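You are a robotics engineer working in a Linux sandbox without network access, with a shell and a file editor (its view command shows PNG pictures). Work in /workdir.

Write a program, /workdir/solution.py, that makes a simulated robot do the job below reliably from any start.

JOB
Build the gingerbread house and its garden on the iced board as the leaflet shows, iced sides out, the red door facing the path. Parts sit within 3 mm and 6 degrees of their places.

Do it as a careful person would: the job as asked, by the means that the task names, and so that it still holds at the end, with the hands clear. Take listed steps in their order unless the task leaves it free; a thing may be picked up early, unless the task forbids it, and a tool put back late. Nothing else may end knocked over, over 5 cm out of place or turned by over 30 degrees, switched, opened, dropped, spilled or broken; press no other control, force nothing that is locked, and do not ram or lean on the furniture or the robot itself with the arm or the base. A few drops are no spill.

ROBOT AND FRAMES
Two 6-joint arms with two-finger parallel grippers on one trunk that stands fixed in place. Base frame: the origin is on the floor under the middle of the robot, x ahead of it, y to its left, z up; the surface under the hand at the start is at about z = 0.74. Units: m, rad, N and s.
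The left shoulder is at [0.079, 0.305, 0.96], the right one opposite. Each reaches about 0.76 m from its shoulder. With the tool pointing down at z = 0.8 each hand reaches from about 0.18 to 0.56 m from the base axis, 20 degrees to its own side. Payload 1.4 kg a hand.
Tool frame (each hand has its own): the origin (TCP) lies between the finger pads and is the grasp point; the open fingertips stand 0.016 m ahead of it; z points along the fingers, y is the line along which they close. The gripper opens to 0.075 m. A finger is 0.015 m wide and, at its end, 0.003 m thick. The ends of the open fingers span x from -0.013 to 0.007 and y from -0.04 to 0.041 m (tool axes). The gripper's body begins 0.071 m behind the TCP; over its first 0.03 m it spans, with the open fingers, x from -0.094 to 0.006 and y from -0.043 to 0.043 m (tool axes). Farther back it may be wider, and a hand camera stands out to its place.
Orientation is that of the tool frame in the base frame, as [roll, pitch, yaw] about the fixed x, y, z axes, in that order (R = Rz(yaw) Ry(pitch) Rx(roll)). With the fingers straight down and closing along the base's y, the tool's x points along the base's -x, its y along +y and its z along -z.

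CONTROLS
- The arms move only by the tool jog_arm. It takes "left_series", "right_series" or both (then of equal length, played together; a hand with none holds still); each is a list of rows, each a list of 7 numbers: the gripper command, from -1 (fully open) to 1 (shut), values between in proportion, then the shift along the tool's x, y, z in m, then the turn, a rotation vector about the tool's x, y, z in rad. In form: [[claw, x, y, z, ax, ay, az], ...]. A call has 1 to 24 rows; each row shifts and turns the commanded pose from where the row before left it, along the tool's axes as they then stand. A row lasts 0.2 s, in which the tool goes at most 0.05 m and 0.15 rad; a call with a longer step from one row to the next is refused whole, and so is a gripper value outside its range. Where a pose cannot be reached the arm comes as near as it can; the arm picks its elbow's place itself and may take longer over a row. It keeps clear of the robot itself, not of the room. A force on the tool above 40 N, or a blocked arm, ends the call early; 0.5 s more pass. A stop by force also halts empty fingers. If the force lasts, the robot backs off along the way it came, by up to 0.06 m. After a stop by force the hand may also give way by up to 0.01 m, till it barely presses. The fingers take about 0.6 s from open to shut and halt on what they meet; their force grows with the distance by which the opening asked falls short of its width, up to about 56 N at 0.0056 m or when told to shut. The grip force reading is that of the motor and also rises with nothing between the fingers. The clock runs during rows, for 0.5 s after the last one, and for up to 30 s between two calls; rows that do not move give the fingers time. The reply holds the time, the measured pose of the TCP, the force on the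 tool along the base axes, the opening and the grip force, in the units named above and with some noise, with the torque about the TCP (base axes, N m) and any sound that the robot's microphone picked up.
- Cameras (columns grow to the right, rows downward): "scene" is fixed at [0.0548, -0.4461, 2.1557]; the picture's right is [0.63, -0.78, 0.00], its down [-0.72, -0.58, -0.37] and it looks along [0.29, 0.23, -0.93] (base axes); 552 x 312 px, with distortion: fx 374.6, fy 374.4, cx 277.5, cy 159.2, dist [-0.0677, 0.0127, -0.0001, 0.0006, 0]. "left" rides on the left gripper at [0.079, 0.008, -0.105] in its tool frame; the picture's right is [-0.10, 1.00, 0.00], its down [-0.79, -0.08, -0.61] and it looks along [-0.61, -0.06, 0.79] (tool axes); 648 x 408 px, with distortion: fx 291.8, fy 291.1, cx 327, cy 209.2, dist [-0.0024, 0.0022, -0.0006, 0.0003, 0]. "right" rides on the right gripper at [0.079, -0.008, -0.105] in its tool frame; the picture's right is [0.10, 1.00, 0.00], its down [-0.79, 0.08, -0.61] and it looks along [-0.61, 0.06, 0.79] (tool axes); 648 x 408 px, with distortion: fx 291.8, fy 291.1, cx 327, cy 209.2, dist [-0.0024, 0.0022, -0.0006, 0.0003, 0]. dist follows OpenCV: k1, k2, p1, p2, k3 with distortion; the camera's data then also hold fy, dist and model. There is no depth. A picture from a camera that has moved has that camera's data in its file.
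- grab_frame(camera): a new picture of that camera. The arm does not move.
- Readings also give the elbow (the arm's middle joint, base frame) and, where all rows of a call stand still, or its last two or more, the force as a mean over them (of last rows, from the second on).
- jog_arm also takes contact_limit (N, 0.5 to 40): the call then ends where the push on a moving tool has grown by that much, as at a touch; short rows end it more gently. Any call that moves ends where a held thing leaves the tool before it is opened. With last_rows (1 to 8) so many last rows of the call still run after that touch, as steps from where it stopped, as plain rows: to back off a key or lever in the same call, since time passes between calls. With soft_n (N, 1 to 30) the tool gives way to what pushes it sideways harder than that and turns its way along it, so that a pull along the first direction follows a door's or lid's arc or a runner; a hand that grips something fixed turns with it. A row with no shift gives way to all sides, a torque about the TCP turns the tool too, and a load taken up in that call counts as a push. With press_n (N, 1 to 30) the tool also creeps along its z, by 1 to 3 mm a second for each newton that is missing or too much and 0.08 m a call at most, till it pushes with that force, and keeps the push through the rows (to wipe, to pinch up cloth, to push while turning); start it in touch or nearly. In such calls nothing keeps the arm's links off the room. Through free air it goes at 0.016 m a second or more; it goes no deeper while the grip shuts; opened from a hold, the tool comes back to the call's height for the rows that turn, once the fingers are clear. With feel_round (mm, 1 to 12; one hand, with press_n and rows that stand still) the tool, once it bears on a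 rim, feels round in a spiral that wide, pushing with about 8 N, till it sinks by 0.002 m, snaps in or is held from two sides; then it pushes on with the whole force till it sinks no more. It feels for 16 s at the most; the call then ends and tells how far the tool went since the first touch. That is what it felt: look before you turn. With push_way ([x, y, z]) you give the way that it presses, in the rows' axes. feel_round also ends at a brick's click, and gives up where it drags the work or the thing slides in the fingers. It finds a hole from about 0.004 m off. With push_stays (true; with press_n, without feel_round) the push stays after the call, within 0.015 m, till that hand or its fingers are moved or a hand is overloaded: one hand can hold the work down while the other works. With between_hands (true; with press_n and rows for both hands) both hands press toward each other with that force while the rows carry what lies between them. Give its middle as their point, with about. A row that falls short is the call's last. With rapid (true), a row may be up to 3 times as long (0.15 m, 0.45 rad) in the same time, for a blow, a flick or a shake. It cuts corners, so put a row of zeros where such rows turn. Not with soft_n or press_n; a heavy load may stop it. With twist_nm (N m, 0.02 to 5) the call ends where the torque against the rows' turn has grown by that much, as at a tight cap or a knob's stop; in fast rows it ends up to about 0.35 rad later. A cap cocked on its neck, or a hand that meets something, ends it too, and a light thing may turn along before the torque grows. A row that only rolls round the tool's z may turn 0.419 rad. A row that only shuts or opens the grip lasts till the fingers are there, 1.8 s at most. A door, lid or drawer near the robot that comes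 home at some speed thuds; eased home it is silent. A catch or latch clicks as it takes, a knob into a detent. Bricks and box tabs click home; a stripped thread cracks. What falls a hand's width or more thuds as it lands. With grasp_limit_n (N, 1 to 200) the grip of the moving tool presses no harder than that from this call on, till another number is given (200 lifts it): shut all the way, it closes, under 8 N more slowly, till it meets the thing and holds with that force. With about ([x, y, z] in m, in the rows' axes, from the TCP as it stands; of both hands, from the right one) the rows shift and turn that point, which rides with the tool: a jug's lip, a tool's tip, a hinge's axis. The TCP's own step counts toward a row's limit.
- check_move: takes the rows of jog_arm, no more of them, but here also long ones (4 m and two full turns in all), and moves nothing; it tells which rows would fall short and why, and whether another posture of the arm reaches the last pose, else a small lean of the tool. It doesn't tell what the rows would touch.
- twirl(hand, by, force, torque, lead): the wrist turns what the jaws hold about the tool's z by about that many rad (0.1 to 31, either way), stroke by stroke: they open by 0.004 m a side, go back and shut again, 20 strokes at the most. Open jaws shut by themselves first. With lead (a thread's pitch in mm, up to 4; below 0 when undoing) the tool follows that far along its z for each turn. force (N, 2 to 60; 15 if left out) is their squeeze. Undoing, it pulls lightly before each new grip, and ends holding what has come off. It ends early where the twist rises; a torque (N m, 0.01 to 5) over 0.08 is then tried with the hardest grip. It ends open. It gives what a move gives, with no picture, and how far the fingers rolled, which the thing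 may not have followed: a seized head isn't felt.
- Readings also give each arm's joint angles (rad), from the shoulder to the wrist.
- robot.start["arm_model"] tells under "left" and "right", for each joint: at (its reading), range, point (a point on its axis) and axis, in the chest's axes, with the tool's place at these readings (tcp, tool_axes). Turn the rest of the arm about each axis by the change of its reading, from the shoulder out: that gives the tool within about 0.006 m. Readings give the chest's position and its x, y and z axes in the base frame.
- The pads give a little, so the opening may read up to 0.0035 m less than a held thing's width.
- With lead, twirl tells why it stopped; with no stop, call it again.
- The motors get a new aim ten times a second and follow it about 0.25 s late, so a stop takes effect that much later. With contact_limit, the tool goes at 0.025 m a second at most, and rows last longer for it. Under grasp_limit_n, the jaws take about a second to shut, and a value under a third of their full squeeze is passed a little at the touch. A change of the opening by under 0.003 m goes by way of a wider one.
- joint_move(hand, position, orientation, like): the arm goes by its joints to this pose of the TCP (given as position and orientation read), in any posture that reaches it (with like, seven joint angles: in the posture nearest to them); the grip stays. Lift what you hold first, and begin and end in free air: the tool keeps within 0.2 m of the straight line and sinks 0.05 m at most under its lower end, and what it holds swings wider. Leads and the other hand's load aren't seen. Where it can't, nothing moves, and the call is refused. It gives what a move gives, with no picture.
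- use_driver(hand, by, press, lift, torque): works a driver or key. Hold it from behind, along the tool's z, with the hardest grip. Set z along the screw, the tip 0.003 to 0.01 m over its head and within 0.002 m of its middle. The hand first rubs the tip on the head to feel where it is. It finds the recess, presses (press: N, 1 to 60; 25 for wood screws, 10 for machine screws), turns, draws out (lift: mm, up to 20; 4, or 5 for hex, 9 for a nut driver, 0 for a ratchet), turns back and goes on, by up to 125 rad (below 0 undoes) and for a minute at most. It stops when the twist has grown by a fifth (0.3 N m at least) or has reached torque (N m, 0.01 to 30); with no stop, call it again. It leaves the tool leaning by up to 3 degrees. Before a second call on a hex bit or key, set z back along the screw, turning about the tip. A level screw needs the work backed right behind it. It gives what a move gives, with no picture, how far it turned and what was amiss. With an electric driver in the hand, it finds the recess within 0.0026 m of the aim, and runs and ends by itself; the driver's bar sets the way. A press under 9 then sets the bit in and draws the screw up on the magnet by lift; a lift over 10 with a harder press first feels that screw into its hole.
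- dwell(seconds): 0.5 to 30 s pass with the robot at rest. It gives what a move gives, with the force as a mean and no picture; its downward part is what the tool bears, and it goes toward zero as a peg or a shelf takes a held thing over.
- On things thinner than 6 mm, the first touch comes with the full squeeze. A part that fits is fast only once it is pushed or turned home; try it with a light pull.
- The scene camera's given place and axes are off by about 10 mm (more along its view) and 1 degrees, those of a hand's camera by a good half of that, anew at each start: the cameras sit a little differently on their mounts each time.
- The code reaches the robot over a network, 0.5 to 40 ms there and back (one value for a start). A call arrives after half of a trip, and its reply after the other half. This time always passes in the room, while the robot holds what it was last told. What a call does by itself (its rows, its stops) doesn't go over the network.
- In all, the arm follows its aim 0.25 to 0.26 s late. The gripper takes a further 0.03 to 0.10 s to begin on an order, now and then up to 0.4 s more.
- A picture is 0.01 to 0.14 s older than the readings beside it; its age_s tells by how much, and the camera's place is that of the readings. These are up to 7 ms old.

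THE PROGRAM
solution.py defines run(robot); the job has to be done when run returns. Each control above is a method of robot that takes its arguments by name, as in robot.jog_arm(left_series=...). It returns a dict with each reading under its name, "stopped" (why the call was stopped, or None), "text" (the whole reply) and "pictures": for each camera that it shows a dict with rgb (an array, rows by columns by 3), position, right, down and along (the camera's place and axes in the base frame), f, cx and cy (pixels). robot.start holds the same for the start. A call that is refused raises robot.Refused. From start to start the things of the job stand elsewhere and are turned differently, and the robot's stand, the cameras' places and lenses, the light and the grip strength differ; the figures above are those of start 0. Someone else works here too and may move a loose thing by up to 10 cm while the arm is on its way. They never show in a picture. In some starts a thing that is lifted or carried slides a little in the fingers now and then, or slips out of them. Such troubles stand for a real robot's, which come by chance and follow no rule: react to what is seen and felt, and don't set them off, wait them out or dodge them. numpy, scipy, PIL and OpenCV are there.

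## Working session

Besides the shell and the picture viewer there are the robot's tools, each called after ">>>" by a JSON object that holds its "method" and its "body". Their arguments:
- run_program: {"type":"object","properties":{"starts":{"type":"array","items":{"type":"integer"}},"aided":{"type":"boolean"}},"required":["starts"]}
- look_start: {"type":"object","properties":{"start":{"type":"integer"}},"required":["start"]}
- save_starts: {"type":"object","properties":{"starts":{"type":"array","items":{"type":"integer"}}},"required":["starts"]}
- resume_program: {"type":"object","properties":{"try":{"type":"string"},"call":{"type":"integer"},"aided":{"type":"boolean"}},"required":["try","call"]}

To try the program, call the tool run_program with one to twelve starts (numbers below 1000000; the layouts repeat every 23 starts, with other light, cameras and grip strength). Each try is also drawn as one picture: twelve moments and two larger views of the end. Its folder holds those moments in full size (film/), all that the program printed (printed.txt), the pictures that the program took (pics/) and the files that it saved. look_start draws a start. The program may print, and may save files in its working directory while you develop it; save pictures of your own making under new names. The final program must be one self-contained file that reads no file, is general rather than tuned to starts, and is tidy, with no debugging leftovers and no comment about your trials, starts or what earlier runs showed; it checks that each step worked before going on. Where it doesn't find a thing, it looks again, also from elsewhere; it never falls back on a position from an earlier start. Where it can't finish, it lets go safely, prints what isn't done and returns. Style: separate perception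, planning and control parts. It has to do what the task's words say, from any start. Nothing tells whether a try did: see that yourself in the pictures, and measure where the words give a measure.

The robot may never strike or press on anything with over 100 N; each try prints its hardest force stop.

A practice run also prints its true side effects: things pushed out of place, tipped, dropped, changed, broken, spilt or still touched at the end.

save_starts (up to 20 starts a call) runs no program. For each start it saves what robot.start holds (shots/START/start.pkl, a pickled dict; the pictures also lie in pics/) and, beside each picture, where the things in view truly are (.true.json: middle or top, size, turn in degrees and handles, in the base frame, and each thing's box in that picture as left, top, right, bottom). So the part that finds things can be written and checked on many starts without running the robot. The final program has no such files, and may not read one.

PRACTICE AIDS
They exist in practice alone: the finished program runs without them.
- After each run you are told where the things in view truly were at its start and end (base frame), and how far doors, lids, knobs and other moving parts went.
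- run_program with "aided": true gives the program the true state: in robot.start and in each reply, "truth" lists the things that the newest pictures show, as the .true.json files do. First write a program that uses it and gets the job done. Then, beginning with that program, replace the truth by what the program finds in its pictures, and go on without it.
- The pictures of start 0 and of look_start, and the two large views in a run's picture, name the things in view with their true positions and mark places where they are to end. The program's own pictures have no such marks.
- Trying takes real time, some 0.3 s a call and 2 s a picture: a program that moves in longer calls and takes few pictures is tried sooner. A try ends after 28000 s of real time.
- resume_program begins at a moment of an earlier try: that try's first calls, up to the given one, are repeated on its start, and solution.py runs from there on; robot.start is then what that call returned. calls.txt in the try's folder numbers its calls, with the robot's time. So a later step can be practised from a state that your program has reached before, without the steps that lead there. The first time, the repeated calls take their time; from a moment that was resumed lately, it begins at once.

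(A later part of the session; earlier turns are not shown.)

```bash
cd /workdir && cat src/40_vision.py
```

```text
# ============================================================================
# Perception: draw the model, and move it until its edges meet the picture's
# ============================================================================

NEAR = 0.01
HIDDEN = list(PAINT).index("hidden")
TABLE = list(PAINT).index("table")
COLOURS = np.array(list(PAINT.values()), np.float32)


def spread(counts):
    """For runs of the given lengths: each item's run, and its place in it."""
    run = np.repeat(np.arange(len(counts)), counts)
    return run, np.arange(len(run)) - (np.cumsum(counts) - counts)[run]


def clip_near(starts, ends, owners):
    """Cut the faces' edges off at the camera's near plane."""
    keep = (starts[:, 2] > NEAR) | (ends[:, 2] > NEAR)
    starts, ends, owners = starts[keep], ends[keep], owners[keep]
    swap = (starts[:, 2] <= NEAR)[:, None]
    starts, ends = np.where(swap, ends, starts), np.where(swap, starts, ends)
    cut = np.flatnonzero(ends[:, 2] <= NEAR)
    if len(cut) == 0:
        return starts, ends, owners
    a, b = starts[cut], ends[cut]
    ends[cut] = a + (b - a) * ((NEAR - a[:, 2]) / (b[:, 2] - a[:, 2]))[:, None]
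    anchor = np.zeros((owners.max() + 1, 3))
    anchor[owners[cut]] = ends[cut]
    return np.r_[starts, ends[cut]], np.r_[ends, anchor[owners[cut]]], np.r_[owners, owners[cut]]


def rasterise(starts, ends, owners, planes, lens, size):
    """Index of the nearest face at each pixel; face 0 is the backdrop."""
    width, height = size
    starts, ends, owners = clip_near(starts, ends, owners)
    a, b = (p[:, :2] / p[:, 2:] * lens[:2] + lens[2:] for p in (starts, ends))
    top = np.clip(np.ceil(np.minimum(a[:, 1], b[:, 1])), 0, height).astype(int)
    bottom = np.clip(np.ceil(np.maximum(a[:, 1], b[:, 1])), 0, height).astype(int)
    edge, step = spread(bottom - top)
    row, a, b = top[edge] + step, a[edge], b[edge]
    cross = a[:, 0] + (row - a[:, 1]) / (b[:, 1] - a[:, 1]) * (b[:, 0] - a[:, 0])
    column = np.clip(np.ceil(cross), 0, width).astype(np.int64)
    order = np.sort((owners[edge].astype(np.int64) << 24) | (row << 12) | column)
    face, row, left = order[::2] >> 24, (order[::2] >> 12) & 4095, order[::2] & 4095
    length = (order[1::2] & 4095) - left
    plane = planes[face]
    nearness = (plane[:, 0] * (left - lens[2]) / lens[0]
                + plane[:, 1] * (row - lens[3]) / lens[1] + plane[:, 2])
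    first = ((np.clip(nearness, 0, 200) * 2 ** 30).astype(np.int64) << 16) | face
    slope = (np.clip(plane[:, 0] / lens[0], -200, 200) * 2 ** 30).astype(np.int64) << 16
    before = np.cumsum(length) - length
    count = np.arange(length.sum())
    keys = np.repeat(first - slope * before, length) + np.repeat(slope, length) * count
    buffer = np.zeros(width * height, np.int64)
    np.maximum.at(buffer, np.repeat(row * width + left - before, length) + count, keys)
    return (buffer & 65535).astype(np.int32).reshape(height, width)


def scaled_lens(lens, scale):
    return np.r_[lens[:2] * scale, (lens[2:] + 0.5) * scale - 0.5]


class Drawing:
    """The bodies as a camera would see them, drawn at twice the resolution."""

    def __init__(self, view, shrink):
        to_camera = inverse(view.camera.pose)
        self.lens = scaled_lens(view.lens, 1 / shrink)
        self.size = (view.size[0] // shrink, view.size[1] // shrink)
        up = to_camera[:3, 2]
        planes = [[up / (up @ apply(to_camera, (0, 0, TABLE_Z)))]]
        paints, bodies, rises = [[TABLE]], [[-1]], [[1.0]]
        starts, ends, owners, total = [], [], [], 1
        for index, body in enumerate(view.bodies):
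            shape, pose = body.shape, to_camera @ body.pose
            normals = shape.normals @ pose[:3, :3].T
            reach = np.sum(normals * apply(pose, shape.centres), axis=1)
            shown = (reach < -1e-5)[shape.owners]
            starts.append(apply(pose, shape.starts[shown]))
            ends.append(apply(pose, shape.ends[shown]))
            owners.append(shape.owners[shown] + total)
            planes.append(normals / np.minimum(reach, -1e-5)[:, None])
            paints.append(shape.paints)
            bodies.append(np.full(len(reach), index))
            rises.append(normals @ up)
            total += len(reach)
        self.planes, self.paints, self.bodies, self.rises = map(
            np.concatenate, (planes, paints, bodies, rises))
        self.faces = rasterise(
            *map(np.concatenate, (starts, ends, owners)), self.planes,
            scaled_lens(self.lens, 2), (2 * self.size[0], 2 * self.size[1]))

    def paint(self, photo, learn):
        """Colour the faces; with learn, as their insides look in the photo."""
        light = np.interp(self.rises, (-1, 0, 1), (0.35, 0.62, 1.0))
        colours = COLOURS[self.paints] * light[:, None]
        if learn:
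            faces = self.faces.astype(np.float32)
            kernel = np.ones((7, 7), np.uint8)
            inside = (cv2.erode(faces, kernel) == cv2.dilate(faces, kernel))[::2, ::2]
            face, seen = self.faces[::2, ::2][inside], photo[inside]
            area = np.bincount(face, minlength=len(colours))[:, None]
            sums = np.stack([np.bincount(face, seen[:, c], len(colours)) for c in range(3)], 1)
            weight = np.sqrt(area) * (self.paints != HIDDEN)[:, None]
            gain = (((sums / np.maximum(area, 1) * weight).sum(axis=0) + 1)
                    / ((colours * weight).sum(axis=0) + 1))
            colours = colours * np.clip(gain, 0.5, 1.6)
            trust = np.where(np.abs(sums - area * colours).max(axis=1, keepdims=True)
                             < 90 * area, 1.0, 0.0)
            colours = (sums * trust + 4 * colours) / (area * trust + 4)
        picture = colours.astype(np.float32)[self.faces]
        return cv2.resize(picture, self.size, interpolation=cv2.INTER_AREA)

    def nearest_face(self, pixels, normals):
        """The face in front at each edge pixel, and its point in the camera's axes."""
        rays = np.c_[(pixels - self.lens[2:]) / self.lens[:2], np.ones(len(pixels))]
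        best, face = np.full(len(pixels), 0.2), np.zeros(len(pixels), int)
        for side in (-1.0, 0.0, 1.0):
            fine = np.rint((pixels + side * normals) * 2 + 0.5).astype(int)
            here = self.faces[fine[:, 1], fine[:, 0]]
            nearness = np.sum(self.planes[here] * (rays + np.c_[
                side * normals / self.lens[:2], np.zeros(len(pixels))]), axis=1)
            closer = (nearness > best) & (here > 0)
            best, face = np.where(closer, nearness, best), np.where(closer, here, face)
        return face, rays / best[:, None]


class View:
    """A picture freed of distortion, with its camera and the bodies it may show."""

    def __init__(self, picture, camera, bodies):
        self.camera, self.bodies = camera, list(bodies)
        self.lens = np.array([picture["f"], picture.get("fy", picture["f"]),
                              picture["cx"], picture["cy"]], float)
        fx, fy, cx, cy = self.lens
        matrix = np.array([[fx, 0, cx], [0, fy, cy], [0, 0, 1]])
        rgb = np.asarray(picture["rgb"], np.float32)
        self.size = (rgb.shape[1], rgb.shape[0])
        maps = cv2.initUndistortRectifyMap(
            matrix, np.asarray(picture.get("dist", np.zeros(5)), float), None, matrix,
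            self.size, cv2.CV_32FC1)
        self.photo = cv2.remap(rgb, *maps, cv2.INTER_CUBIC, borderMode=cv2.BORDER_REPLICATE)

    def but(self, **changes):
        view = copy.copy(self)
        vars(view).update(changes)
        return view

    def shrunk(self, shrink):
        size = (self.size[0] // shrink, self.size[1] // shrink)
        return cv2.resize(self.photo[:size[1] * shrink, :size[0] * shrink], size,
                          interpolation=cv2.INTER_AREA)

    def project(self, points):
        seen = apply(inverse(self.camera.pose), points)
        return seen[..., :2] / np.maximum(seen[..., 2:], NEAR) * self.lens[:2] + self.lens[2:]


def edge_pixels(picture, allowed):
    """Ridge pixels of the colour gradient, thinned out, with their normals."""
    gx, gy = (cv2.Sobel(picture, cv2.CV_32F, dx, 1 - dx, scale=0.125) for dx in (1, 0))
    xx, xy, yy = (cv2.transform(g, np.ones((1, 3))) for g in (gx * gx, gx * gy, gy * gy))
    strength = np.sqrt(xx + yy)
    rows, columns = np.nonzero((strength > 7) & allowed)
    xx, xy, yy = (cv2.blur(g, (3, 3))[rows, columns] for g in (xx, xy, yy))
    angle = 0.5 * np.arctan2(2 * xy, xx - yy)
    normals = np.c_[np.cos(angle), np.sin(angle)]
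    dx, dy = np.rint(normals).astype(int).T
    here = strength[rows, columns]
    keep = ((here >= strength[rows + dy, columns + dx]) & (here > strength[rows - dy, columns - dx])
            & (np.hypot(xx - yy, 2 * xy) > 0.6 * (xx + yy)))
    rows, columns, normals = rows[keep], columns[keep], normals[keep]
    pick = np.unique((rows // 3) * 1000 + columns // 3, return_index=True)[1]
    return np.c_[columns[pick], rows[pick]].astype(float), normals[pick]


def slopes(picture, pixels, normals, reach):
    """Colour gradient along each normal, in steps of half a pixel."""
    along = np.arange(-2 * reach - 1, 2 * reach + 2) / 2
    total = 0
    for side in (-0.8, 0.8):
        base = pixels + side * normals[:, ::-1] * (1, -1)
        grid = (base[:, None] + along[None, :, None] * normals[:, None]).astype(np.float32)
        total = total + cv2.remap(picture, grid, None, cv2.INTER_LINEAR,
                                  borderMode=cv2.BORDER_REPLICATE)
    return (total[:, 2:] - total[:, :-2]) / 2


class Edges:
    """Model edges in one view, each with its likeness to the photo along its normal."""

    WINDOW = 3

    def __init__(self, view, wanted, shrink, reach=0, learn=False):
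        drawing, photo = Drawing(view, shrink), view.shrunk(shrink) if reach else None
        model = cv2.GaussianBlur(drawing.paint(photo, learn), (0, 0), 0.9)
        is_wanted = np.array([body in wanted for body in view.bodies] + [False])
        coarse = drawing.faces[::2, ::2]
        allowed = cv2.dilate(is_wanted[drawing.bodies][coarse].astype(np.uint8), np.ones((3, 3))) > 0
        allowed &= cv2.dilate((drawing.paints == HIDDEN)[coarse].astype(np.uint8), np.ones((7, 7))) == 0
        allowed[:4], allowed[-4:], allowed[:, :4], allowed[:, -4:] = False, False, False, False
        pixels, normals = edge_pixels(model, allowed)
        face, points = drawing.nearest_face(pixels, normals)
        keep = is_wanted[drawing.bodies[face]]
        self.view, self.shrink, self.reach, self.lens = view, shrink, reach, drawing.lens
        self.pixels, self.normals, self.points = pixels[keep], normals[keep], points[keep]
        self.bodies = drawing.bodies[face[keep]]
        self.likeness = np.zeros((0, 4 * reach + 1))
        if len(self.pixels) and reach:
            self.likeness = self.compare(model, cv2.GaussianBlur(photo, (0, 0), 0.6))

    def compare(self, model, photo):
        pattern = slopes(model, self.pixels, self.normals, self.WINDOW)
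        seen = slopes(photo, self.pixels, self.normals, self.WINDOW + self.reach)
        taper = np.hanning(pattern.shape[1] + 4)[2:-2].astype(np.float32)
        windows = np.lib.stride_tricks.sliding_window_view
        product = np.einsum("nsck,nkc->ns", windows(seen, len(taper), axis=1),
                            pattern * taper[:, None])
        own = (np.sum(pattern ** 2, axis=2) @ taper)[:, None]
        other = windows(np.sum(seen ** 2, axis=2), len(taper), axis=1) @ taper
        return product / np.sqrt(own * (other + 0.06 * own + 20) + 1e-6)

    def pull(self, pose):
        """Shift of each edge along its normal, if it were nudged along with this frame."""
        x, y, z = self.points.T
        nx, ny = (self.normals * self.lens[:2]).T
        to_frame = inverse(pose) @ self.view.camera.pose
        force = np.c_[nx / z, ny / z, -(nx * x + ny * y) / z ** 2] @ to_frame[:3, :3].T
        return np.c_[force, np.cross(apply(to_frame, self.points), force)]

    def jacobian(self, free):
        """Shift of each edge along its normal for a nudge of each free body."""
        columns = []
        for body in free:
            carried = np.array([other.rides_on(body) for other in self.view.bodies], float)
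            sign = carried[self.bodies] - self.view.camera.rides_on(body)
            columns.append(self.pull(body.pose) * sign[:, None])
        return np.hstack(columns)

    def information(self, bodies, pose):
        """What the edges of these bodies tell about a nudge of them all."""
        rows = (self.pull(pose) * np.sqrt(self.worth())[:, None])[self.of(bodies)]
        return rows.T @ rows

    def of(self, bodies):
        return np.array([body in bodies for body in self.view.bodies])[self.bodies]

    def worth(self):
        """Each edge's weight; the many edges of one body share their errors."""
        return 2.0 / (1 + np.bincount(self.bodies)[self.bodies] / 40)

    def found(self):
        middle = 2 * self.reach
        return self.likeness[:, middle - 2:middle + 3].max(axis=1) > 0.7


class Belief:
    """The joint uncertainty of all that is estimated; each thing holds its own mean."""

    def __init__(self):
        self.slots = {}
        self.covariance = np.zeros((0, 0))

    def rows(self, things):
        return np.concatenate([self.slots[thing] for thing in things])

    def about(self, things):
        rows = self.rows(things)
        return self.covariance[np.ix_(rows, rows)]

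    def doubt(self, thing, sigma):
        """Forget what was learnt of a thing and give it this uncertainty."""
        if thing not in self.slots:
            self.slots[thing] = len(self.covariance) + np.arange(len(sigma))
            self.covariance = np.pad(self.covariance, (0, len(sigma)))
        self.covariance[self.slots[thing]] = self.covariance[:, self.slots[thing]] = 0
        self.loosen(thing, sigma)

    def loosen(self, thing, sigma):
        rows = self.slots[thing]
        self.covariance[rows, rows] += np.square(sigma)

    def predict(self, thing, sources, gain, noise):
        """The thing's error becomes gain times its sources' errors, plus noise."""
        rows, origin = self.slots[thing], self.rows(sources)
        self.covariance[rows] = gain @ self.covariance[origin]
        self.covariance[:, rows] = self.covariance[:, origin] @ gain.T
        self.covariance[np.ix_(rows, rows)] += noise

    def update(self, things, step, covariance):
        """Some things were measured; all that is tied to them follows."""
        before = self.about(things)
        gain = np.linalg.solve(before, self.covariance[self.rows(things)]).T
        after = self.covariance - gain @ (before - covariance) @ gain.T
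        self.covariance = (after + after.T) / 2
        for thing, rows in self.slots.items():
            thing.move(gain[rows] @ step)


def best_guess(merit, jacobian, centre, covariance, reach):
    """Among draws from the prior, the nudge that puts most edges on their like."""
    rng = np.random.default_rng(0)
    root = np.linalg.cholesky(covariance)
    root = root @ np.linalg.svd(jacobian @ root, full_matrices=False)[2][:7].T
    soft = cv2.GaussianBlur(cv2.dilate(merit.astype(np.float32), np.ones((1, 3))), (9, 1), 1.6)
    soft = np.pad(soft - 0.7 * soft.mean(axis=1, keepdims=True), ((0, 0), (1, 1)))
    rows = np.arange(len(merit))[:, None]
    best = np.zeros(root.shape[1])
    for scale in (1.0, 1.0, 1.0, 0.5, 0.3, 0.15):
        draws = best + scale * rng.standard_normal((300, len(best)))
        draws[0] = best
        moves = (jacobian @ centre)[:, None] + (jacobian @ root) @ draws.T
        index = np.clip(np.rint(2 * (moves + reach)).astype(int) + 1, 0, soft.shape[1] - 1)
        best = draws[np.argmax(soft[rows, index].sum(axis=0) - 0.5 * np.sum(draws ** 2, axis=1))]
    return centre + root @ best


def solve_step(edge_sets, free, centre, covariance, search):
    """One nudge of all free bodies; returns it with its covariance."""
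    information = np.linalg.inv(covariance)
    jacobian = np.vstack([edges.jacobian(free) for edges in edge_sets])
    likeness = np.vstack([edges.likeness for edges in edge_sets])
    worth = np.concatenate([edges.worth() for edges in edge_sets])
    if len(likeness) < 5:
        return centre, covariance
    reach = edge_sets[0].reach
    merit = np.clip(likeness, 0, 1) ** 3
    step = best_guess(merit, jacobian, centre, covariance, reach) if search else 0 * centre
    before, here, after = likeness[:, :-2], likeness[:, 1:-1], likeness[:, 2:]
    peak = np.where((here > before) & (here >= after) & (here > 0.5), merit[:, 1:-1], 0)
    place = (np.arange(1, likeness.shape[1] - 1) - 2 * reach
             + 0.5 * (after - before) / np.maximum(2 * here - before - after, 1e-6)) / 2
    rows = np.arange(len(likeness))
    for width in (3.0, 2.2, 1.6, 1.2, 1.0, 0.8, 0.8):
        miss = place - (jacobian @ step)[:, None]
        weights = peak / (1 + (miss / width) ** 2) ** 2
        choice = weights.argmax(axis=1)
        weight = weights[rows, choice] * worth
        hessian = information + (jacobian * weight[:, None]).T @ jacobian
        step = np.linalg.solve(hessian, information @ centre
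                               + jacobian.T @ (weight * np.where(weight > 0, place[rows, choice], 0)))
    return step, np.linalg.inv(hessian)


def uncertain(belief, views, wanted):
    """The estimated bodies on which the wanted ones' places in the views depend."""
    ends = list(wanted) + [view.camera for view in views]
    return [thing for thing in belief.slots if any(end.rides_on(thing) for end in ends)]


# Stages of a fit: shrink factor, reach in pixels, search, learn the colours.
ROUGH = ((4, 12, True, False), (2, 6, False, False), (1, 4, False, True), (1, 3, False, True))
NORMAL = ((2, 8, True, False), (1, 4, False, True), (1, 3, False, True))
FINE = ((1, 6, True, True), (1, 3, False, True))


class Fit:
    """The poses at which the wanted bodies match all the views; accept() adopts them."""

    def __init__(self, belief, views, wanted, stages=NORMAL):
        self.belief, self.views = belief, views
        self.free = uncertain(belief, views, wanted)
        means = [body.local for body in self.free]
        for shrink, reach, search, learn in stages:
            self.edges = [Edges(view, wanted, shrink, reach, learn) for view in views]
            centre = np.concatenate([offset(b.local, mean) for b, mean in zip(self.free, means)])
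            step, self.covariance = solve_step(
                self.edges, self.free, centre, belief.about(self.free), search)
            for body, part in zip(self.free, step.reshape(-1, 6)):
                body.move(part)
        self.step = np.concatenate([offset(mean, b.local) for b, mean in zip(self.free, means)])
        for body, mean in zip(self.free, means):
            body.local = mean

    def accept(self):
        self.belief.update(self.free, self.step, self.covariance)

    def agreement(self, bodies):
        """Number of the bodies' edges in sight, and the share of them that was found."""
        found = np.concatenate([edges.found()[edges.of(bodies)] for edges in self.edges])
        return len(found), found.sum() / max(len(found), 1)


class Ground:
    """A view spread out over the table, for finding things that lie anywhere on it."""

    LOW, HIGH = np.array([0.1, -0.8]), np.array([0.95, 0.8])

    def __init__(self, view, cell):
        self.view, self.cell = view, cell
        grid = self.grid(self.LOW, self.HIGH)
        pixels = view.project(grid).astype(np.float32)
        free = (Drawing(view, 1).faces[::2, ::2] == 0).astype(np.uint8)
        self.valid = cv2.remap(cv2.erode(free, np.ones((5, 5))), pixels, None,
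                               cv2.INTER_NEAREST).astype(np.float32)
        colours = self.features(view.photo, pixels)
        greens = colours[(self.valid > 0) & (colours[..., 0] < -0.12)]
        table = np.median(greens, axis=0) if len(greens) else 0
        self.colours = (colours - table).astype(np.float32) * self.valid[..., None]

    def grid(self, low, high):
        x, y = np.meshgrid(*(np.arange(a, b, self.cell) for a, b in zip(low, high)))
        return np.stack([x, y, np.full(x.shape, TABLE_Z + 0.015)], axis=-1)

    @staticmethod
    def features(picture, pixels):
        flat = cv2.remap(picture, pixels, None, cv2.INTER_LINEAR, borderMode=cv2.BORDER_REPLICATE)
        red, green, blue = np.moveaxis(np.log(cv2.GaussianBlur(flat, (0, 0), 1.0).clip(0) + 25), -1, 0)
        return np.stack([red - green, blue - green, 0.2 * (red + green)], axis=-1)

    def likeness(self, body, members, radius):
        """For each cell, how like the body in its present turn the things there are."""
        middle, eye = body.pose[:3, 3], self.view.camera.pose[:3, 3]
        along = (middle - eye) / norm(middle - eye)
        right = np.cross(along, (0.01, 0, 1))
        right /= norm(right)
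        camera = Body("", local=frame(eye, np.c_[right, np.cross(along, right), along]))
        focus = 45 * norm(middle - eye) / radius
        view = self.view.but(camera=camera, bodies=members, size=(128, 128),
                             lens=np.array([focus, focus, 64, 64]))
        drawing = Drawing(view, 1)
        half = int(radius / self.cell)
        pixels = view.project(self.grid(middle[:2] - half * self.cell,
                                        middle[:2] + (half + 0.5) * self.cell)).astype(np.float32)
        pattern = self.features(drawing.paint(None, False), pixels)
        pattern -= self.features(np.tile(COLOURS[TABLE], (2, 2, 1)), pixels)
        shape = cv2.remap((drawing.faces[::2, ::2] > 0).astype(np.uint8), pixels, None, cv2.INTER_NEAREST)
        mask = cv2.dilate(shape, np.ones((9, 9))).astype(np.float32)

        def overlap(field, kernel):
            return cv2.filter2D(field, -1, kernel.astype(np.float32), borderType=cv2.BORDER_CONSTANT)

        own = np.sum(pattern ** 2, axis=2)
        product = sum(overlap(self.colours[..., c], pattern[..., c]) for c in range(3))
        return 2 * product / (overlap(np.sum(self.colours ** 2, axis=2), mask)
                              + 0.8 * overlap(self.valid, own) + 0.2 * own.sum() + 1e-6)

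    def peaks(self, body, members, radius, yaws, count, within=np.inf):
        """The likeliest poses of the body, turned by one of the yaws and shifted."""
        home, scores = body.local, []
        for yaw in yaws:
            body.local = frame(home[:3, 3], rot((0, 0, yaw)) @ home[:3, :3])
            scores.append(self.likeness(body, members, radius))
        body.local = home
        cells = self.grid(self.LOW, self.HIGH)[..., :2]
        best = np.where(np.linalg.norm(cells - home[:2, 3], axis=2) < within, np.max(scores, axis=0), 0)
        found = []
        for _ in range(count):
            cell = np.unravel_index(best.argmax(), best.shape)
            yaw = yaws[np.argmax([score[cell] for score in scores])]
            found.append((best[cell], frame(np.r_[cells[cell], home[2, 3]], rot((0, 0, yaw)) @ home[:3, :3])))
            best[np.linalg.norm(cells - cells[cell], axis=2) < 0.6 * radius] = 0
        return found

    def candidates(self, body, members, radius, yaws):
        """Search all the table, then again near each find, from where it looks different."""
        home, found = body.local, []
        for _, pose in self.peaks(body, members, radius, yaws[::2], 3):
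            body.local = frame(pose[:3, 3], home[:3, :3])
            found += self.peaks(body, members, radius, yaws, 1, 0.6 * radius)
        body.local = home
        return sorted(found, key=lambda find: -find[0])
```

```bash
cd /workdir && cat src/50_arm.py src/55_world.py
```

```text
# ============================================================================
# The arms: kinematics, and where they truly are for what they read
# ============================================================================

SIDES = {"left": 1, "right": -1}
JOINT_LOW = np.array([-2.58, -1.535, 0.035, -1.535, 0.035, -2.059])
JOINT_HIGH = np.array([3.019, 2.059, 3.054, 1.535, 3.106, 2.059])
UPPER_ARM, FOREARM, FOREARM_BEND = 0.264, np.hypot(0.245, 0.06), np.arctan2(0.06, 0.245)
FULL_OPENING = 0.075
PALM, FINGERS = palm_shape(), [finger_shape(1), finger_shape(-1)]
LINKS = [hidden_box((-35, -40, -35), (35, 40, 299)), hidden_box((-35, -35, 5), (275, 35, 95)),
         hidden_box((-31, -35, -40), (105, 35, 80))]


def link_frames(joints, side):
    """Frames of upper arm, forearm, wrist and tool, from the arm's foot."""
    q = np.moveaxis(np.asarray(joints, float), -1, 0)
    upper = turns(2, -side * q[0]) @ shift(x=0.02) @ turns(1, q[1])
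    fore = upper @ shift(z=UPPER_ARM) @ turns(1, q[2] - np.pi / 2)
    wrist = fore @ shift(0.245, 0, 0.06) @ turns(1, q[3])
    tool = (wrist @ shift(x=0.074) @ turns(2, side * (q[4] - np.pi / 2)) @ turns(0, -side * q[5])
            @ (shift(0.1663, 0, -0.044) @ turn(y=np.pi / 2)))
    return upper, fore, wrist, tool


def joint_angles(tools, side):
    """Inverse of link_frames; beyond reach the elbow comes out straight."""
    x, z = tools[..., :3, 0], tools[..., :3, 2]
    wrist = tools[..., :3, 3] - 0.1663 * z - 0.044 * x
    swing = np.arctan2(wrist[..., 1], wrist[..., 0])
    cos, sin = np.cos(swing), np.sin(swing)
    x, z = ((cos * v[..., 0] + sin * v[..., 1], cos * v[..., 1] - sin * v[..., 0], v[..., 2])
            for v in (x, z))
    pitch, yaw = np.arctan2(-z[2], z[0]), np.arcsin(np.clip(z[1], -1, 1))
    cos, sin = np.cos(pitch), np.sin(pitch)
    out = np.hypot(wrist[..., 0], wrist[..., 1]) - 0.02 - 0.074 * cos
    up = wrist[..., 2] + 0.074 * sin
    bend = np.arccos(np.clip((out ** 2 + up ** 2 - UPPER_ARM ** 2 - FOREARM ** 2)
                             / (2 * UPPER_ARM * FOREARM), -1, 1))
    shoulder = np.arctan2(out, up) - np.arctan2(FOREARM * np.sin(bend),
                                                UPPER_ARM + FOREARM * np.cos(bend))
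    elbow = bend + FOREARM_BEND
    roll = np.arctan2(x[1] * np.cos(yaw) - (cos * x[0] - sin * x[2]) * np.sin(yaw),
                      -sin * x[0] - cos * x[2])
    return np.stack([-side * swing, shoulder, elbow, pitch - shoulder - elbow + np.pi / 2,
                     np.pi / 2 + side * yaw, -side * roll], axis=-1)


def margin(joints):
    """How far the joints are from their limits and from singular postures, in rad."""
    limits = np.minimum(joints - JOINT_LOW, JOINT_HIGH - joints).min(axis=-1)
    straight = 0.7 * (joints[..., 2] - FOREARM_BEND - 0.25)
    return np.minimum(np.minimum(limits, straight), 1.3 - np.abs(joints[..., 4] - np.pi / 2))


def finger_frames(opening):
    return [shifts(np.multiply.outer(0.5113 * opening, (0, side, 0))) for side in (1, -1)]


def hand_boxes(tools, opening):
    fingers = zip(FINGERS, finger_frames(opening))
    return Boxes.join([PALM.boxes.at(tools)] + [f.boxes.at(tools @ at_) for f, at_ in fingers])


def read_tool(reading, name):
    rotation = Rotation.from_euler("xyz", reading[name + "_orientation"]).as_matrix()
    return frame(reading[name + "_position"], rotation)


def read_camera(picture):
    axes = np.array([picture["right"], picture["down"], picture["along"]], float).T
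    return frame(picture["position"], orthonormal(axes))


class Flaws:
    """An arm's errors: the place of its foot, its joints' zeros and their backlash."""

    SIGMA = np.r_[[0.006] * 3, [0.02] * 3, 0.01, 0.025, 0.03, 0.04, 0.04, 0.04, [0.002] * 6]

    def __init__(self):
        self.values = np.r_[np.zeros(12), 0.002, np.zeros(5)]

    def move(self, step):
        self.values = self.values + step


class Arm:
    """One arm's readings, and the estimate of its true tool and camera."""

    BACKLASH = 0.003

    def __init__(self, name, start, belief):
        self.name, self.side, self.belief = name, SIDES[name], belief
        self.foot = shift(0.06, 0.3 * self.side, 0.96)
        read = read_tool(start, name)
        self.mount = inverse(read) @ read_camera(start["pictures"][name])
        self.joints = self.read_joints(read)
        self.slack_side = np.zeros(6)
        self.flaws = Flaws()
        self.tool = Body(name + " hand", PALM, local=read)
        self.camera = Body(name + " camera", parent=self.tool, local=self.mount)
        self.fingers = [Body(name + " finger", shape, self.tool) for shape in FINGERS]
        self.links = [Body(name + " link", shape) for shape in LINKS]
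        self.sight = View(start["pictures"][name], self.camera, [])
        self.held = None
        belief.doubt(self.flaws, Flaws.SIGMA)
        belief.doubt(self.camera, (0.003, 0.003, 0.005, 0.007, 0.007, 0.007))
        belief.doubt(self.tool, np.zeros(6))
        self.follow(read, memory=0.0)
        self.take_reading(start)

    def read_joints(self, read):
        return joint_angles(inverse(self.foot) @ read, self.side)

    def read_pose(self, joints):
        return self.foot @ link_frames(joints, self.side)[-1]

    def frames(self, joints, flaws=None):
        """True frames of the links at these joint readings."""
        flaws = self.flaws.values if flaws is None else flaws
        foot = self.foot @ nudge(flaws[:6])
        true = joints + flaws[6:12] - flaws[12:] * self.slack_side
        return [foot @ link for link in link_frames(true, self.side)]

    def solve(self, tools):
        """Joint readings at which the tool is truly at these poses."""
        flaws = self.flaws.values
        true = joint_angles(inverse(self.foot @ nudge(flaws[:6])) @ tools, self.side)
        beyond = true[..., 2:3] <= FOREARM_BEND
        return np.where(beyond, true, true - flaws[6:12] + flaws[12:] * self.slack_side)

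    def sensitivity(self):
        """The modelled tool pose, and how it changes with each flaw."""
        pose = self.frames(self.joints)[-1]
        others = [self.frames(self.joints, self.flaws.values + 1e-5 * e)[-1] for e in np.eye(18)]
        return pose, np.array([offset(pose, other) for other in others]).T / 1e-5

    def follow(self, read, memory=None):
        """Carry the estimate of the true tool over to a new reading."""
        joints = self.read_joints(read)
        change = joints - self.joints
        if memory is None:
            if np.abs(change).max() < 1e-5:
                return
            memory = np.exp(-np.abs(change).max() / 0.3)
        old_pose, old = self.sensitivity()
        self.joints = joints
        self.slack_side = np.clip(self.slack_side + change / self.BACKLASH, -1, 1)
        pose, new = self.sensitivity()
        self.tool.local = pose @ nudge(memory * offset(old_pose, self.tool.local))
        by_joint = new[:, 6:12] * np.minimum(0.5 * np.abs(change), 0.0012)
        noise = by_joint @ by_joint.T + np.diag(
            (1 - memory ** 2) * np.repeat((0.001, 0.003), 3) ** 2 + np.repeat((1e-4, 4e-4), 3) ** 2)
        self.belief.predict(self.tool, [self.flaws, self.tool],
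                            np.c_[new - memory * old, memory * np.eye(6)], noise)

    def take_reading(self, reading):
        self.follow(read_tool(reading, self.name))
        self.opening = reading[self.name + "_grip_width"]
        self.squeeze = reading[self.name + "_finger_force"]
        for finger, local in zip(self.fingers, finger_frames(self.opening)):
            finger.local = local

    def take_picture(self, picture):
        self.follow(read_camera(picture) @ inverse(self.mount))

    def bodies(self):
        for link, pose in zip(self.links, self.frames(self.joints)):
            link.local = pose
        return [self.tool] + self.fingers + self.links

    @contextlib.contextmanager
    def supposed(self, joints):
        """For a while, the arm counts as standing at these joint readings."""
        before = self.joints, self.tool.local
        self.joints, self.tool.local = joints, self.frames(joints)[-1]
        try:
            yield
        finally:
            self.joints, self.tool.local = before

    def boxes(self, joints=None, opening=None, load=True):
        """The room that the arm and its load take at these joint readings."""
        *links, tools = self.frames(self.joints if joints is None else joints)
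        parts = [link.boxes.at(pose) for link, pose in zip(LINKS, links)]
        parts.append(hand_boxes(tools, self.opening if opening is None else opening))
        if load and self.held:
            parts.append(self.held.shape.boxes.at(tools @ self.held.local))
        return Boxes.join(parts)


# ============================================================================
# The world: what is believed to be where, and how pictures correct it
# ============================================================================

FACING = turn(z=-90 * DEG)
FURNITURE = Boxes(np.array([shift(0.6, 0, TABLE_Z - 0.2), shift(0.0, 0, 0.775), shift(0, 0, 1.3)]),
                  np.array([(0.7, 1.2, 0.2), (0.15, 0.42, 0.11), (0.06, 0.06, 0.5)]))
ON_TABLE = np.array([0.05, 0.05, 0.0007, 0.002, 0.002, 0.12])
SEATED = np.array([0.0007, 0.0004, 0.0006, 0.012, 0.006, 0.008])


class World:
    def __init__(self, start):
        self.belief = Belief()
        self.arms = [Arm(name, start, self.belief) for name in SIDES]
        self.overhead = Body("scene camera", local=read_camera(start["pictures"]["scene"]))
        self.belief.doubt(self.overhead, (0.008, 0.008, 0.015, 0.015, 0.015, 0.015))
        self.board = Body("board", board_shape(), local=shift(0.5, 0, BOARD_Z) @ FACING)
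        self.leaflet = Body("leaflet", leaflet_shape(),
                            local=shift(0.7, 0, TABLE_Z) @ FACING @ turn(x=-27 * DEG))
        self.racks = [Body(name, rack_shape(half), local=shift(0.5, 0, RACK_Z) @ FACING)
                      for name, half in zip(RACKS, (145, 120))]
        self.pieces = [Body(kind, SHAPES[kind], rack, seat)
                       for rack in self.racks for kind, seat in RACKS[rack.name]]
        self.places = leaflet_steps()
        self.unknown = [self.board, self.leaflet] + self.racks
        for piece in self.pieces:
            self.belief.doubt(piece, SEATED)

    def other(self, arm):
        return self.arms[arm is self.arms[0]]

    def on(self, support):
        """A thing and the pieces that it carries."""
        return [support] + [piece for piece in self.pieces if piece.parent is support]

    def things(self):
        return [body for body in [self.board, self.leaflet] + self.racks + self.pieces
                if not any(body.rides_on(missing) for missing in self.unknown)]

    def bodies(self):
        return self.things() + [body for arm in self.arms for body in arm.bodies()]

    def obstacles(self, without=()):
        """All that stands on the table."""
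        held = [arm.held for arm in self.arms]
        return Boxes.join([FURNITURE] + [body.shape.boxes.at(body.pose) for body in self.things()
                                         if body not in held and body not in without])


class Eyes:
    """Takes pictures and fits the world to them."""

    def __init__(self, robot, world):
        self.robot, self.world, self.belief = robot, world, world.belief

    def view(self, arm=None):
        name = arm.name if arm else "scene"
        picture = self.robot.grab_frame(camera=name)["pictures"][name]
        if arm:
            arm.take_picture(picture)
        return View(picture, arm.camera if arm else self.world.overhead, self.world.bodies())

    def match(self, views, wanted, judged, stages, share=0.5, edges=25):
        """Fit the wanted bodies; adopt the result if the judged ones agree with the views."""
        fit = Fit(self.belief, [view.but(bodies=self.world.bodies()) for view in views], wanted, stages)
        count, found = fit.agreement(judged)
        if count >= edges and found >= share:
            fit.accept()
            return True
        return False

    def calibrate(self, arm, view):
        """Where the hand's camera sits, from the fingers that it sees."""
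        return self.match([view], arm.fingers, arm.fingers, NORMAL)

    def find(self, view, body, share=0.45):
        """Search the table for the board, the leaflet or a rack."""
        world, home = self.world, body.local
        if body not in world.unknown:
            world.unknown.append(body)
        members = world.on(body)
        body.local = frame(home[:3, 3], rot((0, 0, -np.pi / 2 - heading(home))) @ home[:3, :3])
        ground = Ground(view.but(bodies=world.bodies()), 0.005)
        radius = 0.36 if body is world.leaflet else 0.22
        world.unknown.remove(body)
        for likeness, pose in ground.candidates(body, members, radius, np.arange(-60, 61, 7.5) * DEG):
            body.local = pose
            self.belief.doubt(body, (0.05, 0.05, 0.02, 0.05, 0.1, 0.1) if body is world.leaflet else ON_TABLE)
            if likeness > 0.4 and self.match([view], members, members, ROUGH, share, 80):
                return True
        body.local = home
        world.unknown.append(body)
        return False
```

```bash
cd /workdir && cat src/60_plan.py src/62_paths.py
```

```text
# ============================================================================
# Planning: grasps, handovers, paths and points of view
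# ============================================================================

STAND_OFF = 0.045     # a grasp is approached from this far back along the fingers
SPARE = 0.014         # by this much the fingers open wider than what they take
LEEWAY = 0.007        # and by this much when they let go
LIFT = 0.025          # a piece is drawn this far out of its rack
HOVER = 0.006         # the gap over its place at which a piece is lined up


class Grasps:
    """Tool poses in a piece's frame, with the widths gripped and a cost for each."""

    def __init__(self, poses, widths, costs):
        self.poses, self.widths, self.costs = map(np.asarray, (poses, widths, costs))
        self.openings = np.minimum(self.widths + SPARE, FULL_OPENING)

    def __getitem__(self, index):
        return Grasps(self.poses[index], self.widths[index], self.costs[index])

    def __len__(self):
        return len(self.costs)

    def plus(self, costs):
        return Grasps(self.poses, self.widths, self.costs + costs)

    def best(self, count):
        """The cheapest ones, thinned out so that they differ."""
        rank, chosen = self.costs.copy(), []
        marks = np.c_[self.poses[:, :3, 3] / 0.02, self.poses[:, :3, 2] / 0.4, self.poses[:, :3, 1]]
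        while len(chosen) < count and np.isfinite(rank).any():
            chosen.append(rank.argmin())
            rank += np.exp(-np.sum((marks - marks[chosen[-1]]) ** 2, axis=1))
            rank[chosen[-1]] = np.inf
        return self[np.array(chosen, int)]


def both_ways(tip, closing, along, width, cost):
    """The two tool poses that put the fingertips at a point, given in millimetres."""
    return [(frame((tip - 16 * along) * MM, np.c_[np.cross(y, along), y, along]), width * MM, cost)
            for y in (closing, -closing)]


def pinches(shape):
    """Grasps on a biscuit's two faces, from every side."""
    mask = np.zeros((500, 500), np.uint8)
    cv2.fillPoly(mask, [np.rint(loop + 250).astype(np.int32) for loop in shape.loops], 1)
    z, x = np.argwhere(mask).mean(axis=0) - 250
    middle, grasps = np.array([x, 0, z]), []

    def inside(points):
        return mask[tuple(np.rint(points[..., [2, 0]].T + 250).astype(int))]

    for angle, aside in itertools.product(np.arange(0, 360, 15) * DEG, range(-63, 64, 7)):
        along = np.array([np.sin(angle), 0, -np.cos(angle)])
        side = np.cross((0, 1, 0), along)
        line = middle + aside * side + np.outer(np.arange(-90, 90), along)
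        hits = inside(line)
        for depth in (9.5, 15, 22, 30) if hits.any() else ():
            tip = line[hits.argmax()] + depth * along
            pad = tip + np.array([a * side - b * along for a in range(-6, 7, 2) for b in range(1, 20, 2)])
            cover = inside(pad).mean()
            if cover > 0.35 and inside(tip - 2 * along):
                cost = 5 * (1 - cover) ** 2 + (norm(tip - 8 * along - middle) / 60) ** 2
                grasps += both_ways(tip, np.array([0.0, 1, 0]), along, THICK, cost)
    return grasps


def clasps(centre, closing, width, cost, depths=(3, 10)):
    """Grasps across a piece at one spot, from all round the line of closing."""
    closing = np.array(closing, float) / norm(closing)
    first = np.cross(closing, (0, 1, 0) if abs(closing[1]) < 0.99 else (1, 0, 0))
    grasps = []
    for angle, depth in itertools.product(np.arange(0, 360, 15) * DEG, depths):
        along = rot(angle * closing) @ first / norm(first)
        grasps += both_ways(centre + depth * along, closing, along, width, cost + 2.5 / depth)
    return grasps


def grasp_set(kind):
    shape, level, upright = SHAPES[kind], (1, 0, 0), (0, 0, 1)
    grasps = pinches(shape) if shape.loops else []
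    if "gable" in kind:
        grasps += clasps((0, 0, 90.5), level, 67, 1.5) + clasps((0, 0, -5.5), level, 50, 2.5)
    elif kind == "wall":
        for x in (-20, 0, 20):
            grasps += clasps((x, 0, 29), upright, 58, 2)
    elif kind == "fence":
        grasps += clasps((0, 0, 14), level, 60, 1.2)
    elif "tree" in kind:
        grasps += clasps((0, 0, -5.5), level, 16, 2)
        grasps += clasps(*(((0, 0, 29.5), level, 40) if "tall" in kind else ((0, 0, 21.8), level, 31.6)), 2.5)
    elif kind == "cane":
        for z, angle in itertools.product((12, 26, 40), np.arange(0, 180, 22.5) * DEG):
            grasps += clasps((0, 0, z), (np.sin(angle), np.cos(angle), 0), 7.7, 0.5, (9,))
        grasps += clasps((6, 0, 58), (0, 1, 0), 7.7, 0, (12,))
    elif kind == "stick":
        for x, angle in itertools.product((-40, -20, 0, 20, 40), np.arange(0, 180, 15) * DEG):
            grasps += clasps((x, 0, 0), (0, np.cos(angle), np.sin(angle)), 10.8, (x / 45) ** 2, (4,))
    grasps = Grasps(*zip(*grasps))
    return grasps[hand_boxes(grasps.poses, grasps.openings).gap(shape.boxes) > 0.0015]


def penalty(value, least, ample):
    """A cost that is small for an ample value, and grows without bound towards the least."""
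    return np.where(value > least, ((ample - least) / np.maximum(value - least, 1e-9)) ** 1.5 / 4, np.inf)


def posture_cost(arm, tools):
    return penalty(margin(arm.solve(tools)), 0.0, 0.2)


def station_cost(arm, piece, grasps, spare, rise, obstacles):
    """The cost of taking or leaving a piece at a pose, by each grasp."""
    tools = piece @ grasps.poses
    stops = np.stack([tools, tools @ shift(z=-STAND_OFF), shifts(rise) @ tools])
    costs = posture_cost(arm, stops).max(axis=0)
    able = np.flatnonzero(costs < 20)
    costs[costs >= 20] = np.inf
    if len(able):
        openings = np.minimum(grasps.widths[able] + spare, FULL_OPENING)
        gaps = arm.boxes(arm.solve(stops[:, able]), openings, load=False).gap(obstacles, 0.015)
        costs[able] += penalty(gaps.min(axis=0), 0.0, 0.006)
    return costs


def meeting_cost(first, second):
    """For each pair of grasps, the cost of two hands holding one piece by them."""
    costs = np.empty((len(first), len(second)))
    for i, (pose, opening) in enumerate(zip(first.poses, first.openings)):
        back = np.array([np.eye(4), shift(z=0.025)])[:, None]
        others = back @ inverse(pose) @ second.poses @ inverse(back)
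        gaps = hand_boxes(others, second.openings).gap(hand_boxes(np.eye(4), opening), 0.025)
        costs[i] = penalty(gaps.min(axis=0), 0.003, 0.016)
    return costs


class Route:
    """How a piece gets to its place: the hands in turn, each with its grasp."""

    def __init__(self, piece, cost, holds):
        self.piece, self.cost, self.holds = piece, cost, holds


class Planner:
    HANDOVER = 4.0

    def __init__(self, world):
        self.world = world
        self.grasps = {kind: grasp_set(kind) for kind in SHAPES}
        self.turnings = np.tile(np.eye(4), (700, 1, 1))
        self.turnings[:, :3, :3] = Rotation.random(700, random_state=1).as_matrix()

    def takes(self, arm, piece):
        """The piece's grasps, with the cost of taking it from where it is."""
        grasps = self.grasps[piece.name]
        return grasps.plus(station_cost(arm, piece.pose, grasps, SPARE, (0, 0, LIFT),
                                        self.world.obstacles([piece])))

    def leaves(self, arm, place, grasps):
        """For each grasp, the cost of putting a piece in its place, and the pose it then has."""
        board, obstacles = self.world.board.pose, self.world.obstacles()
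        rise = board[:3, :3] @ place.way * (place.depth + HOVER)
        poses = place.poses()
        costs = np.array([station_cost(arm, board @ pose, grasps, LEEWAY, rise, obstacles) for pose in poses])
        return costs.min(axis=0), poses[costs.argmin(axis=0)]

    def meeting_poses(self, piece, middle):
        """Poses of the piece in the free air before the board."""
        centre = piece.shape.centres.mean(axis=0)
        return shifts(middle) @ self.turnings @ shifts(-centre)

    def handover_costs(self, piece, giver, given, taken):
        """For each pair of grasps, the cost of passing the piece from one to the other."""
        poses = self.meeting_poses(piece, (0.36, 0, 0.93))[:, None]
        giving = posture_cost(giver, poses @ given.poses).astype(np.float32)
        taking = posture_cost(self.world.other(giver), poses @ taken.poses).astype(np.float32)
        postures = np.array([(column[:, None] + taking).min(axis=0) for column in giving.T])
        return self.HANDOVER + postures + meeting_cost(given, taken)

    def route(self, piece, place, starts):
        """The cheapest route from any of the first holds, given as arms with their grasps."""
        grasps = self.grasps[piece.name]
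        routes = [Route(piece, np.inf, [])]
        for arm, first in starts:
            first = first[np.isfinite(first.costs)]
            if len(first):
                costs = first.costs + self.leaves(arm, place, first)[0]
                routes.append(Route(piece, costs.min(), [(arm, first[costs.argmin()])]))
        if min(route.cost for route in routes) > self.HANDOVER + 3:
            lasts = {arm: grasps.plus(self.leaves(arm, place, grasps)[0]).best(60) for arm in self.world.arms}
            for count in (1, 2):
                if min(route.cost for route in routes) > count * (self.HANDOVER + 2) + 1:
                    routes += [self.relay(piece, arm, [first.best(60)] + [grasps.best(120)] * (count - 1)
                                          + [lasts[self.world.other(arm) if count == 1 else arm]])
                               for arm, first in starts]
        return min(routes, key=lambda route: route.cost)

    def relay(self, piece, arm, stages):
        """The cheapest chain of grasps, one from each stage, with the hands taking turns."""
        if not all(map(len, stages)):
            return Route(piece, np.inf, [])
        costs, chains = stages[0].costs, [[(arm, grasp)] for grasp in stages[0]]
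        for given, taken in zip(stages, stages[1:]):
            totals = costs[:, None] + self.handover_costs(piece, arm, given, taken) + taken.costs
            arm, costs = self.world.other(arm), totals.min(axis=0)
            chains = [chains[i] + [(arm, grasp)] for i, grasp in zip(totals.argmin(axis=0), taken)]
        return Route(piece, costs.min(), chains[costs.argmin()])


class Stuck(Exception):
    """A step did not work out."""


REST = np.array([-0.25, -0.3, 1.5, 1.45, np.pi / 2, -0.25])


def detours(arm, joints):
    """Postures near the given one, from which the hand has more room."""
    tool = arm.frames(joints)[-1]
    inward = (arm.foot - tool)[:3, 3] * (1, 1, 0)
    up, back, inward = np.array([0, 0, 1.0]), -tool[:3, 2], inward / norm(inward)
    steps = [0.04 * up, 0.04 * back, 0.09 * up, 0.09 * back, 0.06 * up + 0.03 * inward,
             0.13 * up + 0.07 * inward, 0.06 * up + 0.1 * inward, 0.07 * (up + back)]
    postures = arm.solve(shifts(np.array(steps)) @ tool)
    return list(postures[margin(postures) > -0.05])


def joint_line(a, b, step):
    return np.linspace(a, b, int(np.abs(b - a).max() / step) + 2)


def find_path(world, arm, goal):
    """Postures to pass on the way to the goal, well clear of everything; or None."""
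    obstacles = Boxes.join([world.obstacles(), world.other(arm).boxes()])
    ends = np.array([arm.joints, goal])
    end_gaps = arm.boxes(ends).gap(obstacles)
    end_points = arm.frames(ends)[-1][:, :3, 3]
    postures = [arm.joints, goal, REST] + detours(arm, arm.joints) + detours(arm, goal)
    postures += [(a + b) / 2 for a, b in ((arm.joints, REST), (goal, REST))]
    postures.append(np.r_[goal[0], REST[1:5], goal[5]])
    postures.append(np.r_[arm.joints[0], REST[1:5], goal[5]])

    def is_clear(a, b, room):
        line = joint_line(a, b, 0.03)
        travelled = np.linalg.norm(arm.frames(line)[-1][:, None, :3, 3] - end_points, axis=2)
        needed = np.minimum((end_gaps - 0.3 * np.abs(end_gaps) + 4 * room * travelled).min(axis=1), room)
        return np.all(arm.boxes(line).gap(obstacles) >= needed)

    for room in (0.025, 0.01):
        queue, reached = [(0.0, [0])], set()
        while queue:
            length, trail = heapq.heappop(queue)
            here = trail[-1]
            if here in reached or here and not is_clear(postures[trail[-2]], postures[here], room):
                continue
            if here == 1:
                return [postures[i] for i in trail[1:]]
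            reached.add(here)
            so_far = length - np.abs(goal - postures[here]).max() if here else 0.0
            for i, posture in enumerate(postures):
                ahead = np.abs(posture - postures[here]).max() + np.abs(goal - posture).max()
                heapq.heappush(queue, (so_far + ahead + 0.05, trail + [i]))
    return None


def looking_at(arm, point, distances=(0.17, 0.23)):
    """Tool poses from which the hand's camera sees a point past the fingers."""
    azimuth, height, distance, below, roll = (grid.ravel() for grid in np.meshgrid(
        np.arange(0, 360, 15) * DEG, np.array([12, 24, 36, 50, 65]) * DEG, distances,
        np.array([4, 16]) * DEG, np.array([-50, -25, 0, 25, 50]) * DEG))
    level = frame(rotation=[[0, 0, 1], [1, 0, 0], [0, 1, 0]])
    cameras = (shifts(point) @ turns(2, azimuth) @ turns(1, height) @ level
               @ shifts(np.outer(distance, (0, 0, -1))) @ turns(2, roll) @ turns(0, -below))
    return cameras @ inverse(arm.camera.local)


def sharpness(world, arm, piece, reference):
    """What the arm's picture would tell of the piece's pose relative to the reference bodies."""
    edges = Edges(arm.sight.but(bodies=world.bodies()), [piece] + reference, 2)
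    spreads = [np.linalg.inv(4 * edges.information(bodies, piece.pose) + np.diag(np.repeat(sigma, 3) ** -2.0))
               for bodies, sigma in (([piece], (0.01, 0.1)), (reference, (0.002, 0.005)))]
    return np.linalg.inv(spreads[0] + spreads[1] * bool(reference))


def viewpoint(world, arm, piece, reference, spots, keep_out, known=0.0, avoid=()):
    """The posture from which the arm best sees where the given spots of a piece are."""
    postures = np.r_[arm.joints[None], arm.solve(looking_at(arm, apply(piece.pose, spots.mean(axis=0))))]
    postures = postures[margin(postures) > 0.1]
    gaps = np.minimum(arm.boxes(postures).gap(world.obstacles()), arm.boxes(postures).gap(keep_out) - 0.01)
    postures = postures[gaps > 0.02]
    eyes = (arm.frames(postures)[-1] @ arm.camera.local)[:, :3, 3]
    rank = 0.1 * np.abs(postures - arm.joints).max(axis=1) + 0.1 / margin(postures)
    rank[np.all(postures == arm.joints, axis=1)] = 0
    for eye in avoid:
        rank += 5 * (np.linalg.norm(eyes - eye, axis=1) < 0.07)
    levers = np.vstack([np.c_[np.eye(3), np.cross(np.eye(3), spot).T] for spot in spots])
    choices = []
    for _ in range(min(30, len(postures))):
        index = rank.argmin()
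        with arm.supposed(postures[index]):
            spread_ = np.linalg.inv(known + sharpness(world, arm, piece, reference))
        blur = np.sqrt(np.trace(levers @ spread_ @ levers.T) / len(spots))
        choices.append((blur * (1 + 0.25 * rank[index]), index))
        rank += 2 * np.exp(-np.sum((eyes - eyes[index]) ** 2, axis=1) / 0.04 ** 2)
    return [postures[index] for _, index in sorted(choices)]
```

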